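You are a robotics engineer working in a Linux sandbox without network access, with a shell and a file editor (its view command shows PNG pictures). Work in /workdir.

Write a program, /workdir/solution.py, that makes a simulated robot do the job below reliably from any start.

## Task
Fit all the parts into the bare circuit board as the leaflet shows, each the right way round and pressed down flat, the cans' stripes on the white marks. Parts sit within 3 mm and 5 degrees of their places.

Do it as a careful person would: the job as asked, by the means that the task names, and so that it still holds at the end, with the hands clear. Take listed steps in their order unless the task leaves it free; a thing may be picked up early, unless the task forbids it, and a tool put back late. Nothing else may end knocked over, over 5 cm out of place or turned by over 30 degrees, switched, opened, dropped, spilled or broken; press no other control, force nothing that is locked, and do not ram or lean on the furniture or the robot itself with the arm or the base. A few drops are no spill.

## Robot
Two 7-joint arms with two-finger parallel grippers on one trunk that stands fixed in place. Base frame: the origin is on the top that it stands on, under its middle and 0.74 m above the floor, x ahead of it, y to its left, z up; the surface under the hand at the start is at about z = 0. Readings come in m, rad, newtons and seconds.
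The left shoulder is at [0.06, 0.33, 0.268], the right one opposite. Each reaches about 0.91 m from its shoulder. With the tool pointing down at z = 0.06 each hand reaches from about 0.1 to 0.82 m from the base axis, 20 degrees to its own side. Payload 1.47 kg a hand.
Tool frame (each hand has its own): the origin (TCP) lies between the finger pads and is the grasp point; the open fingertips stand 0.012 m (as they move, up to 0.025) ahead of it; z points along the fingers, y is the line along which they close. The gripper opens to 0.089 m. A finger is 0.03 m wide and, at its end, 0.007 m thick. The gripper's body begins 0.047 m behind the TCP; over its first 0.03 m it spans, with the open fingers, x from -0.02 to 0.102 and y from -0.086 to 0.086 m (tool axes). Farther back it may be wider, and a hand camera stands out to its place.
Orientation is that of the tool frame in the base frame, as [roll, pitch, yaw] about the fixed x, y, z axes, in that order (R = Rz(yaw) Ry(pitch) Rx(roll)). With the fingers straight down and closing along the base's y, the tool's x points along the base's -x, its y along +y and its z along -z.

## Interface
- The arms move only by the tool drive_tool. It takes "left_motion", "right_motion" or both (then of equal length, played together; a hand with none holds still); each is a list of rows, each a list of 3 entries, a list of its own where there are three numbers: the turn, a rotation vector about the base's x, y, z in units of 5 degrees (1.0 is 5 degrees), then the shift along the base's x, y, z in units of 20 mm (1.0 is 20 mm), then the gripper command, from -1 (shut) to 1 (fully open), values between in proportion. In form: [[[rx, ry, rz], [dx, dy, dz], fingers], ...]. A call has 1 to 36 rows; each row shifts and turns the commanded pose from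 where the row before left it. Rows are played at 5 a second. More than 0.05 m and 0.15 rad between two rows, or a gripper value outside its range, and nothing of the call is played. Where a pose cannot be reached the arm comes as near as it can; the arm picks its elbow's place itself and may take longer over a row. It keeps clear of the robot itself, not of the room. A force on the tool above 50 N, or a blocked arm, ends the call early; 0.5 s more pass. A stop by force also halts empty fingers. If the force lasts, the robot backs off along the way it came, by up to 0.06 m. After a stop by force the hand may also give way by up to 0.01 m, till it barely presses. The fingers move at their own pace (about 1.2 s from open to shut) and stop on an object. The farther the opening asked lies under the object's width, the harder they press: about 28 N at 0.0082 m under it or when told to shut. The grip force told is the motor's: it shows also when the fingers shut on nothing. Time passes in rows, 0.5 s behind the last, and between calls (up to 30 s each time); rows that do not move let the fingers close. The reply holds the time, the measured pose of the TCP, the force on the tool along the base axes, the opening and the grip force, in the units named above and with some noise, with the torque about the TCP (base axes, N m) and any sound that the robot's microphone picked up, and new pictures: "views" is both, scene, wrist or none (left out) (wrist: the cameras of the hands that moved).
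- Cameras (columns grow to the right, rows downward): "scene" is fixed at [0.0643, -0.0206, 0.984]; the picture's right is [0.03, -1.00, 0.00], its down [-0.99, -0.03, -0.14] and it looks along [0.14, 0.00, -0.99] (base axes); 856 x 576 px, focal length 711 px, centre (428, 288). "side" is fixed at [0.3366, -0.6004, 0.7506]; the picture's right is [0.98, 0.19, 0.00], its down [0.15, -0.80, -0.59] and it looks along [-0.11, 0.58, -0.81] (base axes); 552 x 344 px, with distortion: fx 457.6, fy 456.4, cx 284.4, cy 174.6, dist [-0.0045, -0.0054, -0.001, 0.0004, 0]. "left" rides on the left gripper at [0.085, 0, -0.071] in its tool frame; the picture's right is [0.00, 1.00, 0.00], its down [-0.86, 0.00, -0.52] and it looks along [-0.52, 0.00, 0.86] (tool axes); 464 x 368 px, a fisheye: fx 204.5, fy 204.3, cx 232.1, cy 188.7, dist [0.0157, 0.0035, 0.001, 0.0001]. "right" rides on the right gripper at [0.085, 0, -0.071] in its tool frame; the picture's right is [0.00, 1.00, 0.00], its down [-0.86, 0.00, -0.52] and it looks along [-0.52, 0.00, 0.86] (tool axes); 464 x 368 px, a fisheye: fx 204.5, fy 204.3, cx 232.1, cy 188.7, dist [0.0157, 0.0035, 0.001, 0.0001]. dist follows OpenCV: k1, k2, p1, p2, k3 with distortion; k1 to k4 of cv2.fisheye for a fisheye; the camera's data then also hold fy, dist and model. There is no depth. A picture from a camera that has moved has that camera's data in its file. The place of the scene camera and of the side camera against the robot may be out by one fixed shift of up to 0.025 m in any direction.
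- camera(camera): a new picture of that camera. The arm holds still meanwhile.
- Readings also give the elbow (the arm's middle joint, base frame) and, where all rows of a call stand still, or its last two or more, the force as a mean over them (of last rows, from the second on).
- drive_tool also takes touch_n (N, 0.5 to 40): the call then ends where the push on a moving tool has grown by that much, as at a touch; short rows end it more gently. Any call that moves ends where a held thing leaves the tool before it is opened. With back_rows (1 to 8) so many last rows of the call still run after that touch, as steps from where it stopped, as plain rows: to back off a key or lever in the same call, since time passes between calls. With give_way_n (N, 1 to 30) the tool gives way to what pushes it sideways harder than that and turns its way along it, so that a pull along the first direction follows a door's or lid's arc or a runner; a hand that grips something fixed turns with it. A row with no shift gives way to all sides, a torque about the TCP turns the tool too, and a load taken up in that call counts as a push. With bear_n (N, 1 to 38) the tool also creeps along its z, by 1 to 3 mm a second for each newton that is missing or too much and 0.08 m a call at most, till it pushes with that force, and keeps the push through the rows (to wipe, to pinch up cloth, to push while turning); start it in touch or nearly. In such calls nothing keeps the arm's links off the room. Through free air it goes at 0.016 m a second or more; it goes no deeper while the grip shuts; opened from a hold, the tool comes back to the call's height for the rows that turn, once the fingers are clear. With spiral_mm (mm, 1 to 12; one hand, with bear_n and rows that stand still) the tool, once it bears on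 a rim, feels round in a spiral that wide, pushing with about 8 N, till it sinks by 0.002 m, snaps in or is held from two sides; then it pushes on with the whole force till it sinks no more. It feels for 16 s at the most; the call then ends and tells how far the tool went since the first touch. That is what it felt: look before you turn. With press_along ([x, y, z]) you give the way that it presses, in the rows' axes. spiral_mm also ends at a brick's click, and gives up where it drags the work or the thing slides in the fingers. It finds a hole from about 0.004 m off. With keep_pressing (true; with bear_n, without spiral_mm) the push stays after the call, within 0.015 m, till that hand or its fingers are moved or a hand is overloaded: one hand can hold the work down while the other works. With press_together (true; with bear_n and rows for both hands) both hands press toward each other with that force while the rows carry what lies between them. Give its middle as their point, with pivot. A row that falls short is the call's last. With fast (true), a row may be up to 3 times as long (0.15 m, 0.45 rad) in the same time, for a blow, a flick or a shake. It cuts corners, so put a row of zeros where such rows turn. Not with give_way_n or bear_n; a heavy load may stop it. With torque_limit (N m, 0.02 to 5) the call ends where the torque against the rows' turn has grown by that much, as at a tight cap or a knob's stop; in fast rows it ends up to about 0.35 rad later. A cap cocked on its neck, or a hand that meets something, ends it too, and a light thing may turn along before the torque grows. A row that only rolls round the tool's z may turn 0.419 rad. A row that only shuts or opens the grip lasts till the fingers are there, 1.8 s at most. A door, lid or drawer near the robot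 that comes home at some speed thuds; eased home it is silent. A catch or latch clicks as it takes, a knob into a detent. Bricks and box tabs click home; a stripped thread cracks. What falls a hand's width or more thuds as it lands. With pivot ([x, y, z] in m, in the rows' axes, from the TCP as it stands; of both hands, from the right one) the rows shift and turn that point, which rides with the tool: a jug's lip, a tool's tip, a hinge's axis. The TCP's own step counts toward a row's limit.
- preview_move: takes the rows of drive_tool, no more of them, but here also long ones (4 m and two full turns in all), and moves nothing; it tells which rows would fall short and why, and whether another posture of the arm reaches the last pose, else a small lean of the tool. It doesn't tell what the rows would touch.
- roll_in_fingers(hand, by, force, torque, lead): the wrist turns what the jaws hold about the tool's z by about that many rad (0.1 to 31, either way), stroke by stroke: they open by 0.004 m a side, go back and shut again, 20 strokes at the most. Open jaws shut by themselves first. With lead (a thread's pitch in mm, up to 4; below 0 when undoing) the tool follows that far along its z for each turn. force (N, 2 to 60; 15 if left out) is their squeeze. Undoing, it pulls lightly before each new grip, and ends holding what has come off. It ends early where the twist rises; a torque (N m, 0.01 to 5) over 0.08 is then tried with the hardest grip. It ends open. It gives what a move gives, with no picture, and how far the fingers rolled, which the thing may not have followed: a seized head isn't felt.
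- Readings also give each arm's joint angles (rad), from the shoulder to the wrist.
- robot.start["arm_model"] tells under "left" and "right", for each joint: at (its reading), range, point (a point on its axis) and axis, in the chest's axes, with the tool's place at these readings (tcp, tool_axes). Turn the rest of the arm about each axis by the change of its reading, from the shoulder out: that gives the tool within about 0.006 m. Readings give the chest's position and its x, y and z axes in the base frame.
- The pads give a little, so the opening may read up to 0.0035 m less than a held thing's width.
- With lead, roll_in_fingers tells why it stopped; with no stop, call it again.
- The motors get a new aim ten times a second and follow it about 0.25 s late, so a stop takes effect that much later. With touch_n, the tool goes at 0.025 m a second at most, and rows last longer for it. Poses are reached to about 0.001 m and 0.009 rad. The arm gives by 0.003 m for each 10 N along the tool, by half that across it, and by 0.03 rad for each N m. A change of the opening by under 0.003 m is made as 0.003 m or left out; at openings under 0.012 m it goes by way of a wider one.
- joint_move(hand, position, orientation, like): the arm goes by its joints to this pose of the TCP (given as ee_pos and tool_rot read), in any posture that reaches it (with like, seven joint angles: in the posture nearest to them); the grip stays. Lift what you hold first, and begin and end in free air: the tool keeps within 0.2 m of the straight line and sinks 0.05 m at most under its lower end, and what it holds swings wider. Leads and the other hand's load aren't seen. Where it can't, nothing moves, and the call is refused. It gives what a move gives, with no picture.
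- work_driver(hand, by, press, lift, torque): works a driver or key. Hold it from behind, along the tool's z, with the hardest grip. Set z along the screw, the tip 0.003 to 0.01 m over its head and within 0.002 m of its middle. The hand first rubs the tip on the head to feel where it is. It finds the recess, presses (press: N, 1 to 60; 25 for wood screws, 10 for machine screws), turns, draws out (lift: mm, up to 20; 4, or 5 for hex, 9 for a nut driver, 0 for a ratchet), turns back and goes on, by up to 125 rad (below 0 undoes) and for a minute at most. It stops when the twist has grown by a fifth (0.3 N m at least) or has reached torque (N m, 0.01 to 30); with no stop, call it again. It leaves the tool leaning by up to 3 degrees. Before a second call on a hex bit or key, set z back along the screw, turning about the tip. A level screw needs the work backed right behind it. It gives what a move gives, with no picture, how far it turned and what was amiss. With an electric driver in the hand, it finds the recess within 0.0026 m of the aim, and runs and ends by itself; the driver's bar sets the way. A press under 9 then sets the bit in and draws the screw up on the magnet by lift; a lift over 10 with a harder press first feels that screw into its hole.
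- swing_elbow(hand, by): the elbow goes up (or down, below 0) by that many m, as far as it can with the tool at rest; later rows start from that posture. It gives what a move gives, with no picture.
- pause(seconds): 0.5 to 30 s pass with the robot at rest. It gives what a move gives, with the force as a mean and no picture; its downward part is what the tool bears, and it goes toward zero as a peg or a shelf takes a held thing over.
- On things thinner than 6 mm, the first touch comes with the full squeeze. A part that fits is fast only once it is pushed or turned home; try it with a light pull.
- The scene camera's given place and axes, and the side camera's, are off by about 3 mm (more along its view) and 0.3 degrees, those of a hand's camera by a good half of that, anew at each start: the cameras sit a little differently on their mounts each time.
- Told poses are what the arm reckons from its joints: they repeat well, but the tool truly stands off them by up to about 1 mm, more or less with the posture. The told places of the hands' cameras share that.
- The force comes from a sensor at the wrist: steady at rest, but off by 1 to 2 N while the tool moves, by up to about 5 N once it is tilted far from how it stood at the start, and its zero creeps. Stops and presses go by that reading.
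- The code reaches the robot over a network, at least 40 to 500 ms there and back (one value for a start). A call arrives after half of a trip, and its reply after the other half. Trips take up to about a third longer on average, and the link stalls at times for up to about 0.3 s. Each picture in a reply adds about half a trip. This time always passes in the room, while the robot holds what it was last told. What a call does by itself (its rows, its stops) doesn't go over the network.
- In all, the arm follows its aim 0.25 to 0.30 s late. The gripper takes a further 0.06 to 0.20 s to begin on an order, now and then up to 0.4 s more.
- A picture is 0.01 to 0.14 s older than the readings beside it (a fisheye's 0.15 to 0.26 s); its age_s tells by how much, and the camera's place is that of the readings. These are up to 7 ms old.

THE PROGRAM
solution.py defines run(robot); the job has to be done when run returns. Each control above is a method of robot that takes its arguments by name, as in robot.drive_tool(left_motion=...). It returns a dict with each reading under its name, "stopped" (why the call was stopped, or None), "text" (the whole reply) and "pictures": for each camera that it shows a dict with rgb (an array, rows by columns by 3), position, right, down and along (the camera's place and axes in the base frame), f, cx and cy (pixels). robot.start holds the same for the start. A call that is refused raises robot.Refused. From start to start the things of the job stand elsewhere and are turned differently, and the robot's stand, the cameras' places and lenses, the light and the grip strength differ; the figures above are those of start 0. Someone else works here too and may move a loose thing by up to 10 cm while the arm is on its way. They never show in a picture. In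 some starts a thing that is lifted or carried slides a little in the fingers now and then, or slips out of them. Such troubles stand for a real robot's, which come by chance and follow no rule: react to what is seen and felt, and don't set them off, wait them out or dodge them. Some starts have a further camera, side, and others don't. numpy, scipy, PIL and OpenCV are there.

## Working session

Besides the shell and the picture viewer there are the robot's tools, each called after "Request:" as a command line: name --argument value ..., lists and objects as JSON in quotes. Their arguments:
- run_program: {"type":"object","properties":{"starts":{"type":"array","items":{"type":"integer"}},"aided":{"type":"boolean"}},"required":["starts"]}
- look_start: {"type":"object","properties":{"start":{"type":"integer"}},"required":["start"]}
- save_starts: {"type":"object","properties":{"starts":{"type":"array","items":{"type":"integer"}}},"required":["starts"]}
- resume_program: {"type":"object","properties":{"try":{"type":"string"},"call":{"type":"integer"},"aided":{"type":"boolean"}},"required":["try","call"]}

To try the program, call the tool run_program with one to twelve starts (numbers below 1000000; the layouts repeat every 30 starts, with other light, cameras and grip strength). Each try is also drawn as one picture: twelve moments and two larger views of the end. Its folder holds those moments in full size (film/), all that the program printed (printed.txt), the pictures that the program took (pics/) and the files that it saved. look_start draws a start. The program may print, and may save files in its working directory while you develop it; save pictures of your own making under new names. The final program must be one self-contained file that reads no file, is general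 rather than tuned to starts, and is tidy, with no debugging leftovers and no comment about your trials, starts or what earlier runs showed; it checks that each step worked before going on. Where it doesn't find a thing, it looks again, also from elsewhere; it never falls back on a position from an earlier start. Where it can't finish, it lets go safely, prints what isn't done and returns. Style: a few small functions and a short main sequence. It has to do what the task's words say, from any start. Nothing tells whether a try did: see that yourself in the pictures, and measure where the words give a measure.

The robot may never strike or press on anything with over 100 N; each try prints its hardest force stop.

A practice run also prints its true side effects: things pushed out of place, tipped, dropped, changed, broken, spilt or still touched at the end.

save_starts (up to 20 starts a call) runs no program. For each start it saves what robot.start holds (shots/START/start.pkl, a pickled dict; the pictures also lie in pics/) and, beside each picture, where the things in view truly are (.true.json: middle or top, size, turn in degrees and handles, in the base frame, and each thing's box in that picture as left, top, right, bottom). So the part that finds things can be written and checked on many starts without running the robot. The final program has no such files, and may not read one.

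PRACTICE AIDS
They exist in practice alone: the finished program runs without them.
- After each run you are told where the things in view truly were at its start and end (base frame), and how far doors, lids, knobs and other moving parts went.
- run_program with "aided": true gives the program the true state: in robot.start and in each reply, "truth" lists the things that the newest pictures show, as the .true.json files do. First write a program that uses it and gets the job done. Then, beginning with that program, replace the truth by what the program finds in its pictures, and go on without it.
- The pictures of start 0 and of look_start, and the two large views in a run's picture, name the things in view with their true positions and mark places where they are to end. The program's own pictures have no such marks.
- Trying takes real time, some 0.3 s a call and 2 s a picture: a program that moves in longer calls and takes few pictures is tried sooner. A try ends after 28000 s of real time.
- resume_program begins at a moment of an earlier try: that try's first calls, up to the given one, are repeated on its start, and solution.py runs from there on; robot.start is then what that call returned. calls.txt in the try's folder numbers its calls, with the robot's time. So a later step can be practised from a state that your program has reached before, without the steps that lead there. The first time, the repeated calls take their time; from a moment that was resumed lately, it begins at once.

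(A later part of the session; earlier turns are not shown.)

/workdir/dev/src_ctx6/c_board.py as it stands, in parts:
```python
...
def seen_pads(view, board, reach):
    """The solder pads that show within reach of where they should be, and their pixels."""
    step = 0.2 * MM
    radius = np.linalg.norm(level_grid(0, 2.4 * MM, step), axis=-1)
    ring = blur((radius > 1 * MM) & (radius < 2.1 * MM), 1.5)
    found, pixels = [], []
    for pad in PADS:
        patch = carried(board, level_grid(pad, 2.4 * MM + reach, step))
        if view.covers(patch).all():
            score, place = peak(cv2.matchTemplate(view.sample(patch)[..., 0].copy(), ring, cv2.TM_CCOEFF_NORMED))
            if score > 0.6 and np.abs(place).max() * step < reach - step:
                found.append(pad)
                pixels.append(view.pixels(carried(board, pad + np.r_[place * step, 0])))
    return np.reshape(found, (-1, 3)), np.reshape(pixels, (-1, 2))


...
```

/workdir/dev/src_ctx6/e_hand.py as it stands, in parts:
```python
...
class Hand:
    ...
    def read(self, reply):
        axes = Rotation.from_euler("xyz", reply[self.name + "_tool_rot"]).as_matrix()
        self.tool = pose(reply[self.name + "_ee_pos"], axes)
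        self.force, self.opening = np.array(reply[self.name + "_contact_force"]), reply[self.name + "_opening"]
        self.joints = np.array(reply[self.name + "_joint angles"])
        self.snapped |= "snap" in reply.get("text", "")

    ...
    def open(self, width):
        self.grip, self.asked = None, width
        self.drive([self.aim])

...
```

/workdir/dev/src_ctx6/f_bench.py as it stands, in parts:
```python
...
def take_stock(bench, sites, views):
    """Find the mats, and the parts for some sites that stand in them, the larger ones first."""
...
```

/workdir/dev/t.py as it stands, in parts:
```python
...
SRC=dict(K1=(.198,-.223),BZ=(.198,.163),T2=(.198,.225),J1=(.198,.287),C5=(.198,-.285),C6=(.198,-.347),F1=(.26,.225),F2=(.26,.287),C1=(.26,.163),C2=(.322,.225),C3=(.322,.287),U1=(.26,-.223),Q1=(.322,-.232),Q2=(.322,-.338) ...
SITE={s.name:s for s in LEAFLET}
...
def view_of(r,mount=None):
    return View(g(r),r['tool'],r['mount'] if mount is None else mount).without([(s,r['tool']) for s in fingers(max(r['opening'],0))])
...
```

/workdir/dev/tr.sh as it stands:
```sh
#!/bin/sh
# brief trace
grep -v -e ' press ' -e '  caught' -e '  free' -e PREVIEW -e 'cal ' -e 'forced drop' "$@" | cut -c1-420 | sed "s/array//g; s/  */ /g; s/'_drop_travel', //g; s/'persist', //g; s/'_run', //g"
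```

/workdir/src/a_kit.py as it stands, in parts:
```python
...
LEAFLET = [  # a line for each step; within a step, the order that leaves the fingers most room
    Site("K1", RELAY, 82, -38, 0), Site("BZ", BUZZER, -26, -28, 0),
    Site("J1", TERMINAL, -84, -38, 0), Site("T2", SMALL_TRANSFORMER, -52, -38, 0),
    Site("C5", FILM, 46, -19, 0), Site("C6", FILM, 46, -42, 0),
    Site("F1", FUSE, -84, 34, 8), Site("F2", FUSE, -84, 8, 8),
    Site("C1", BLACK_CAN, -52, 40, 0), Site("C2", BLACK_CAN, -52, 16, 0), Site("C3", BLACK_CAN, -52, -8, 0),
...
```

```bash
cd /workdir; export OMP_NUM_THREADS=1 OPENBLAS_NUM_THREADS=1; sed -i 's/(radius < 2.1 \* MM), 1.5)/(radius < 2.1 * MM), 3)/' src/c_board.py; sed -n 60,90p dev/t.py; cat > dev/stock2.py <<'E'
exec(open('/workdir/dev/t.py').read())
class B: pass
_fs=find_standing;_sa=stand_at;SC=[]
def stand_at(*a):
    r=_sa(*a);SC.append((r[1].max(),r[0][0][:2,3]));return r
def find_standing(kind,*a):
    SC.clear();r=_fs(kind,*a);s=sorted(SC,key=lambda s:-s[0])
    good=lambda p:any(SITE[k].kind is kind and np.linalg.norm(p-SRC[k])<.008 for k in SRC)
    tr=max([v for v,p in s if good(p)],default=0);fa=max([v for v,p in s if not good(p)],default=0)
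    OUTS.append((kind.name[:7],tr,fa,r is not None and good(r[:2,3]),None if r is None else r[:2,3]));return r
for f in sorted(glob.glob('/workdir/dev/cal/*%s.pkl'%(sys.argv[1] if sys.argv[1:] else ''))):
    L=[r for r in pickle.load(open(f,'rb')) if r['tag'][1]=='look_round']
    if len(L)<6: continue
    b=B();b.hands=[B(),B()];b.hands[1].board=L[-1]['board'];b.mats=[];OUTS=[]
    take_stock(b,LEAFLET,[view_of(r) for r in L])
    print(f[-14:-4],len(L),len(b.mats),' '.join('%s%s %.2f/%.2f'%('' if ok else 'BAD%s '%p,n,t,fa) for n,t,fa,ok,p in OUTS if not ok or t-fa<.25 or t<.35),flush=True)
E
time python3 dev/stock2.py
```

```text
        f=cast(kind.whole,F,v.place,unit(P-v.place))[0].reshape(n,n);e=np.zeros((n,n),bool);e[1:]|=f[1:]!=f[:-1];e[:,1:]|=f[:,1:]!=f[:,:-1]
        im[e]=(0.6*im[e]+0.4*np.array((0,255,255))).astype(np.uint8)
    return im
def cropat(p,v,r=0.022,n=220):
    a=unit(p-v.place);b=unit(np.cross(a,Z));c=np.cross(a,b)
    t=np.linspace(-1,1,n)*r;P=p+np.dstack(np.meshgrid(t,t))@np.array([b,c])
    return np.ascontiguousarray((255*(np.clip(v.sample(P),0,255)/255)**.7).astype(np.uint8))
def grouped(run): return [(k,list(v)) for k,v in itertools.groupby(pics(run),key=lambda r:r['tag'])]
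class FakeRobot:
    def __init__(s): s.start=pickle.load(open('/workdir/shots/6/start.pkl','rb'))
def bench_of(r):
    b=Bench(FakeRobot())
    for h in b.hands: h.board=r['board']
    b.mats=[(box(None,*(s/MM),(-14,0)),f) for s,f in r['mats']];b.loose={SITE[k]:f for k,f in r['loose'].items()};b.seated=[SITE[k] for k in r['seated']]
    return b
TRUTH_NAME=dict(K='relay',B='buzzer',J='terminal',F='fuse',U='card',Q='sink',L='inductor',T2='small trans',T1='large',C1='black can',C2='black can',C3='black can',C4='brown',C5='film',C6='film')
def truth_of(r,name):
    key=TRUTH_NAME.get(name) or TRUTH_NAME[name[0]]
    c=[t for t in r['truth'] or [] if key in t['name']]
    return min(c,key=lambda t:np.linalg.norm(t['centre'][:2]-r['tool'][:2,3])) if c else None
37_start11 8 2 heat si 0.25/-0.01 control 0.25/-0.11
37_start14 8 2 heat si 0.34/-0.05 heat si 0.19/-0.01 control 0.25/-0.10
37_start15 8 2 heat si 0.31/-0.04 control 0.22/-0.11
37_start18 8 2 control 0.28/-0.09 small t 0.38/0.14
37_start22 8 2 control 0.26/-0.13 small t 0.34/0.12
37_start23 8 2 control 0.24/-0.10 small t 0.34/0.11
37_start24 8 2 heat si 0.30/-0.06 heat si 0.28/-0.06 control 0.27/-0.14 black c 0.31/0.00
37_start25 8 2 heat si 0.32/-0.01 control 0.19/-0.08
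37_start26 8 2 control 0.27/-0.10
037_start3 8 2 control 0.27/-0.10 small t 0.35/0.14
38_start10 8 2 heat si 0.34/-0.05 heat si 0.23/-0.02 control 0.28/-0.12
38_start12 8 2 heat si 0.29/0.01 control 0.24/-0.10
38_start13 8 2 heat si 0.31/-0.01 control 0.24/-0.10
38_start16 8 2 heat si 0.25/-0.02 control 0.25/-0.13 black c 0.32/0.00 small t 0.37/0.12
38_start27 8 2 heat si 0.26/-0.07 BADNone heat si 0.07/-0.04 brown c 0.44/0.23 control 0.21/-0.10
38_start28 8 2 heat si 0.35/-0.03 control 0.29/-0.11 small t 0.36/0.14
38_start29 8 2 heat si 0.27/-0.09 heat si 0.23/-0.04 control 0.24/-0.12
real	2m42.062s
user	2m39.854s
sys	0m2.744s
```

```bash
cd /workdir; p(){ sed -n "/===== $2 call/,/===== $3 call/p" runs/038_start$1/trace.txt | sh dev/tr.sh | sed "s/the commanded pose.*//; s/the force on the tool changed.*/touch/; s/'z', //; s/'x', //;s/the force on the tool passed its limit at//" | cut -c1-${4:-235}; }; p 27 J1 T2 170 | sed -n '28,44p'; echo; p 27 F1 F2 190 | head -24; echo; p 27 Q2 C4 190 | head -26
```

```text
[ 438] TROUBLE the right hand did not get where it was sent [('[1.4 0.4 5.6][-0.1 0.1 -0.4]', ([ 324. , -224.7, 63.4]), 292, ([ 1.4, -0.7, -1.2, 2.8, -0.9, 0.8, 2.6]), ["
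[ 438] choose right [(0.2, 'r', 292, 16), (0.2, 'r', 202, 16, '*'), (0.2, 'r', 112, 16)] 0.2
[ 446] STOPPED 220 stopped in row 18 (right hand):  70 N (the readings are from after the stop); 
[ 446] TROUBLE the right hand did not get where it was sent [('[ 1.5 -0.3 13.9][-0.2 0.6 -0.3]', ([ 324.5, -224.2, 63.4]), 202, ([ 1.6, -1.1, -1.3, 2.8, -1.1, 1.2, 1.2]),
[ 446] choose right [(0.2, 'r', 292, 16), (0.2, 'r', 202, 16), (0.2, 'r', 112, 16, '*')] 0.2
[ 457] STOPPED 224 stopped in row 2 (right hand): touch
[ 461] laid [ 323.6 -224.6 131. ]
[ 503] lying 6 0.56 (([ 324.8, -226.3, 55.9]), ([-64.8, 76.2, -1.5]), ([ 2. , -0.3, -100. ])) [('heat sink', -90.0, 0, [323.0, -233.0, 30.0])]
[ 544] spots [[269.0, -121.0, 36.0]]
[ 586] lying 6 -0.21 (([245.1, -98.6, 61.8]), ([-74.9, 48.8, -44.9]), ([-42.7, -87.3, -23.8])) []
[ 708] spots []
[ 708] TROUBLE the part was not found [] ['fit', 'search']
[ 753] lying 6 0.64 (([ 324.8, -227.9, 55.6]), ([-100. , 1.2, -2.1]), ([-2.1, -5.8, 99.8])) [('heat sink', -90.0, 0, [323.0, -233.0, 30.0])]
[ 800] spots []
[ 908] spots []
[ 908] TROUBLE the part was not found [] ['fit', 'search']
[ 953] lying 6 0.64 (([ 324.7, -226.1, 57. ]), ([-33.1, -94.2, -4.8]), ([ 24.8, -13.6, 95.9])) [('heat sink', -90.0, 0, [323.0, -233.0, 30.0])]

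[1533] ===== F1 call 834
[1548] choose right [(0.01, 'r', 70, 19, '*'), (0.04, 'r', 70, 19), (0.06, 'r', 250, 19)] 0.01
[1556] confirm [261.3 225.4 14.4][ 0. 0. -0.1] -> [259.8 224.7 14.1][-0. 0. 0.]
[1566] closed 19.0 19.2 [-0.4 0. 0.6] [-1.1 0.8 0.1] 
[1570] DROPPED at [279. 54. 130.5]
[1586] spots [[287.0, 103.0, 2.0], [485.0, -198.0, 1.0], [489.0, -221.0, 1.0]]
[1626] lying 6 0.78 (([287. , 103. , 2.2]), ([99.8, 2.7, 5. ]), ([ 2.7, -100. , -0. ])) [('orange blade', -89.0, 87, [283.0, 103.0, 2.0])]
[1670] choose left [(1.63, 'l', 136, 19, '*'), (1.63, 'r', 152, 19), (1.69, 'l', 136, 19)] 1.63
[1681] STOPPED 896 stopped in row 9 (left hand): touch
[1683] closed 18.5 18.7 [ 0.2 0. -0.1] [-0.5 -0.2 1.4] flat
[1684] TROUBLE the part has to be laid in the open first [] ['fit', 'take_lying']
[1684] choose left [(0.19, 'l', 64, 19, '*'), (0.19, 'l', 155, 19), (0.19, 'l', 245, 19)] 0.19
[1693] STOPPED 900 stopped in row 19 (left hand):  50 N (the readings are from after the stop); 
[1693] TROUBLE the part slipped out of the fingers [] ['lay_down', 'travel', 'move', 'drive']
[1694] STOPPED 901 stopped in row 1 (left hand): the held thing left the tool; 
[1710] spots []
[1813] spots []
[1813] TROUBLE the part was not found [] ['fit', 'search']
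[1835] spots []
[1934] spots []
[1934] TROUBLE the part was not found [] ['fit', 'search']
[1957] spots [[490.0, -67.0, -1.0]]
[2079] spots []
[2079] TROUBLE the part was not found [] ['fit', 'search']

[3684] ===== Q2 call 2262
[3705] spots [[472.0, 205.0, 7.0], [292.0, -22.0, 31.0], [327.0, -236.0, 30.0]]
[3775] lying 6 0.43 (([292.1, -26.7, 38.7]), ([ -0., -0., 100.]), ([ 2.4, -100. , -0. ])) [('heat sink', -90.0, 4, [290.0, -26.0, 37.0])]
[3844] lying 6 0.46 (([ 322.7, -232.5, 33. ]), ([ -0., -0., 100.]), ([ 0.1, -100. , -0. ])) [('heat sink', -90.0, 0, [323.0, -232.0, 30.0])]
[3844] choose right [(0.0, 'r', 110, 12, '*'), (0.01, 'l', 155, 12), (0.05, 'r', 111, 12)] 0.0
[3893] TROUBLE the fingers did not close on the part as planned [(([ 324.8, -231.6, 61.2]), ([-1.8, -0.4, 0.9])), (([ 324.8, -231.5, 61.4]), ([-1.7, -0.4, 1.2])), 18.7] [] ['fit', 'take_lyin
[3928] lying 6 0.50 (([ 322.5, -232.4, 33.3]), ([ -0., -0., 100.]), ([ 0.2, -100. , -0. ])) [('heat sink', -90.0, 0, [323.0, -232.0, 30.0])]
[3969] choose left [(0.0, 'r', 110, 12), (0.01, 'l', 155, 12, '*'), (0.05, 'r', 111, 12)] 0.01
[3987] TROUBLE the fingers did not close on the part as planned [(([ 325.8, -234.1, 61.7]), ([-0.8, 0.4, 0.7])), (([ 325.8, -234.1, 61.8]), ([-0.8, 0.4, 0.7])), 18.7] [] ['fit', 'take_lying'
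[4026] lying 6 0.49 (([ 322.6, -232.5, 33.3]), ([ -0., -0., 100.]), ([ 0.1, -100. , -0. ])) [('heat sink', -90.0, 0, [323.0, -232.0, 30.0])]
[4026] choose right [(0.0, 'r', 110, 12), (0.01, 'l', 155, 12), (0.05, 'r', 111, 12)] 0.05
[4073] closed 12.0 15.6 [-0.5 0. 0. ] [-1.4 -0.7 0.7] 
[4105] TROUBLE no pins were felt under the part [] ['fit', 'insert', 'catches']
[4105] choose right [(0.7, 'r', 161, 16, '*'), (0.7, 'r', 164, 16), (0.7, 'r', 253, 16)] 0.7
[4118] laid [238.2 70.2 129.9]
[4154] lying 6 -0.55 (([279.9, 186.1, 93.2]), ([19.1, 21. , 95.9]), ([-42.9, -86.1, 27.4])) [('green termin', 1.0, 180, [240.0, 208.0, 26.0])]
[4208] spots [[454.0, -111.0, 5.0]]
[4238] lying 3 -0.13 (([465.5, -98.1, 44.3]), ([ 50.8, -19.7, -83.8]), ([ 5.1, -96.5, 25.8])) []
[4370] spots []
[4370] TROUBLE the part was not found [] ['fit', 'search']
[4408] lying 6 -0.56 (([279.8, 182.1, 90. ]), ([21.6, 22.7, 95. ]), ([-65.7, -68.6, 31.3])) [('green termin', 1.0, 180, [240.0, 208.0, 26.0])]
[4463] spots [[453.0, -116.0, 4.0]]
[4492] lying 3 -0.26 (([466.3, -94.4, 43.8]), ([ 74.1, -47.6, -47.4]), ([ 35.1, 87.6, -33. ])) []
[4624] spots []
[4624] TROUBLE the part was not found [] ['fit', 'search']
[4662] lying 6 -0.67 (([276.3, 183.4, 96.5]), ([-50.3, -73.6, -45.3]), ([ 11.6, 46.2, -87.9])) [('green termin', 1.0, 180, [240.0, 208.0, 26.0])]
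```

```bash
cd /workdir; p(){ sed -n "/===== $2 call/,/===== $3 call/p" runs/038_start$1/trace.txt | sh dev/tr.sh | sed "s/the commanded pose.*//; s/the force on the tool changed.*/touch/; s/'z', //; s/'x', //;s/the force on the tool passed its limit at//; s/TROUBLE the part was not found.*/NF/" | cut -c1-${4:-235}; }; p 10 U1 Q1 175 | sed -n '5,42p'; echo; p 13 F1 F2 170 | sed -n '5,28p' | grep -v NF
```

```text
[ 839] DROPPED at [204.7 -34.1 131.1]
[ 859] spots [[181.0, -194.0, 14.0], [179.0, -201.0, 5.0], [235.0, 49.0, 20.0], [281.0, -71.0, 22.0]]
[ 896] lying 6 1.79 (([ 181.5, -192.7, 15.6]), ([ 2.1, 100. , -0. ]), ([-99.7, 2.1, 7. ])) [('green contro', 179.0, 90, [181.0, -196.0, 16.0])]
[ 896] choose left [(0.86, 'l', 166, 40, '*'), (1.29, 'r', 316, 40), (1.38, 'l', 166, 40)] 0.86
[ 941] STOPPED 567 stopped in row 10 (left hand): touch
[ 945] TROUBLE the fingers did not close on the part as planned [(([ 182. , -210.3, 39.8]), ([ 0.1, -0.6, -0.2])), (([ 175.2, -212.5, 43.7]), ([-9.3, 0.1, 8.7])), 5.4] [] ['fi
[ 990] lying 6 -0.16 (([ 175.6, -195.6, 25.5]), ([ 0., -0., 100.]), ([ -3., 100., 0.])) [('green contro', -177.0, 90, [172.0, -195.0, 20.0])]
[1044] spots [[271.0, -105.0, 22.0], [281.0, -56.0, 22.0], [235.0, -129.0, 35.0]]
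[1092] lying 6 0.36 (([253.6, -86.5, 49. ]), ([ 72.3, -67.9, 12.7]), ([61.8, 71.8, 32. ])) []
[1157] lying 6 -0.14 (([280.4, -64.6, 21.1]), ([-25.2, -96.8, -0. ]), ([ 96.6, -25.1, 7. ])) []
[1229] lying 6 0.03 (([ 256.1, -104.3, 23. ]), ([-36.7, -93. , 0. ]), ([ 92.8, -36.6, 7. ])) []
[1352] spots []
[1352] choose left [(1.0, 'l', 25, 40, '*'), (1.0, 'l', 205, 40), (1.01, 'l', 25, 40)] 1.0
[1400] TROUBLE the fingers did not close on the part as planned [(([249.1, -92. , 69.4]), ([ 0.2, -0.3, 0. ])), (([248.8, -92.2, 69.3]), ([ 0.2, -0.3, 0.1])), 0.0] [] ['fit', 
[1435] lying 6 0.44 (([249.4, -73.6, 57.1]), ([88.4, 5.9, 46.4]), ([-9.8, 99.3, 6.1])) []
[1487] spots [[287.0, -24.0, 15.0], [495.0, -143.0, 10.0], [242.0, 48.0, 21.0]]
[1524] lying 6 0.17 (([282.7, -45.3, 15.3]), ([-34.5, -92.9, 13.3]), ([ 63.9, -12.8, 75.9])) []
[1604] lying 6 0.23 (([244.6, 10.7, 60. ]), ([98.7, -7.1, 14.4]), ([ 7.8, 99.6, -4.6])) [('orange blade', -90.0, 1, [253.0, 54.0, 31.0]), ('black can ca', -90.0, 0, [237.0, 22
[1721] spots []
[1721] NF
[1757] lying 6 0.50 (([253.7, -73. , 54.1]), ([54.2, 4.2, 83.9]), ([-2.7, 99.9, -3.2])) []
[1809] spots [[288.0, -24.0, 14.0], [273.0, -105.0, 19.0], [497.0, -142.0, 11.0], [242.0, 50.0, 19.0]]
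[1846] lying 6 0.11 (([286.6, -47. , 13.6]), ([95.1, 5.1, 30.4]), ([-3.6, 99.8, -5.5])) []
[1911] lying 6 0.41 (([258.4, -87. , 50.5]), ([91.9, 1.3, 39.3]), ([-5.7, 99.3, 10.2])) []
[2040] spots []
[2040] NF
[2075] lying 6 0.31 (([254.3, -76.9, 52.2]), ([91.4, 0.3, 40.5]), ([ 0.2, 100. , -1.1])) []
[2127] spots [[287.0, -19.0, 15.0], [496.0, -143.0, 10.0]]
[2164] lying 6 0.08 (([286.4, -62. , 22.1]), ([-92.5, 0.8, 38.1]), ([ 0.4, -100. , 3. ])) []
[2291] spots []
[2291] NF
[2326] lying 6 0.26 (([250.4, -76.8, 55.8]), ([97.2, 19.2, 13.7]), ([-18.5, 98.1, -6.3])) []
[2378] spots [[288.0, -26.0, 16.0], [272.0, -115.0, 20.0], [241.0, 47.0, 22.0], [494.0, -142.0, 15.0]]
[2415] lying 6 0.17 (([287.1, -47.7, 11.9]), ([-97.2, -2.4, -23.5]), ([ 1.1, -99.8, 6. ])) []
[2480] lying 6 0.48 (([263.9, -94.3, 45.2]), ([63.7, 20.7, 74.3]), ([ -9.8, 97.7, -18.8])) []
[2546] lying 6 0.04 (([249.3, 11.4, 60.3]), ([ 96. , -10.7, -25.8]), ([ 7.2, 98.7, -14.1])) [('orange blade', -90.0, 1, [253.0, 54.0, 31.0]), ('black can ca', -90.0, 0, [237.0
[2667] spots []
[2667] NF

[3382] DROPPED at [278. 52. 129.8]
[3401] spots [[276.0, 140.0, 23.0]]
[3450] lying 6 0.00 (([261.1, 162.6, 23.5]), ([-100., 0., 0.]), ([ 0., 0., -100.])) [('orange blade', -91.0, 88, [275.0, 144.0, 23.0]), ('black can ca', -90.0, 0, [260.0,
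[3571] spots [[277.0, 140.0, 19.0]]
[3597] spots []
[3714] spots [[276.0, 141.0, 22.0]]
[3761] lying 6 0.00 (([258.4, 163. , 23.5]), ([-25.9, 96.6, 0. ]), ([ 0., 0., 100.])) [('orange blade', -91.0, 88, [275.0, 144.0, 23.0]), ('black can ca', -90.0, 0, [260.
[3793] spots []
[3914] spots [[277.0, 140.0, 22.0]]
[3962] lying 6 0.00 (([259. , 162.8, 23.5]), ([-100. , -0.2, 0. ]), ([ 0., 0., 100.])) [('orange blade', -91.0, 88, [275.0, 144.0, 23.0]), ('black can ca', -90.0, 0, [260
[3994] spots []
[4115] spots [[277.0, 140.0, 22.0]]
[4162] lying 6 0.00 (([259. , 162.8, 23.5]), ([-100., 0., 0.]), ([ 0., 0., -100.])) [('orange blade', -91.0, 88, [275.0, 144.0, 23.0]), ('black can ca', -90.0, 0, [260.0,
[4204] spots [[170.0, 70.0, -6.0], [274.0, 136.0, 20.0]]
[4258] lying 6 -0.02 (([189.9, 66.5, 27.3]), ([ 0., 0., -100.]), ([100. , -0.8, 0. ])) []
[4309] lying 6 0.67 (([275.1, 139.2, 24.2]), ([ 1.1, -100. , 0. ]), ([ 0., 0., 100.])) [('orange blade', -91.0, 88, [275.0, 144.0, 23.0])]
[4309] choose right [(1.06, 'r', 155, 6, '*'), (1.09, 'l', 133, 6), (1.12, 'r', 154, 6)] 1.06
[4358] closed 6.0 5.6 [-0.8 0. -0.6] [-0.6 0.7 0.7] 
[4359] TROUBLE the part has to be laid in the open first [] ['fit', 'take_lying']
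[4359] choose right [(0.33, 'r', 74, 6, '*'), (0.33, 'r', 255, 6), (0.33, 'r', 165, 6)] 0.33
```

```bash
cd /workdir && cat build.sh && wc -l src/*.py
```

```text
#!/bin/sh
# usage: build.sh [dev files...]
cat src/[a-y]_*.py "$@" > solution.py && python3 -c "import ast;ast.parse(open('solution.py').read())" && wc -l solution.py
  253 src/a_kit.py
  213 src/b_view.py
   92 src/c_board.py
  171 src/d_find.py
  205 src/e_hand.py
   94 src/f_bench.py
  114 src/g_grip.py
  153 src/h_insert.py
  190 src/i_fallen.py
   59 src/j_job.py
 1544 total
```

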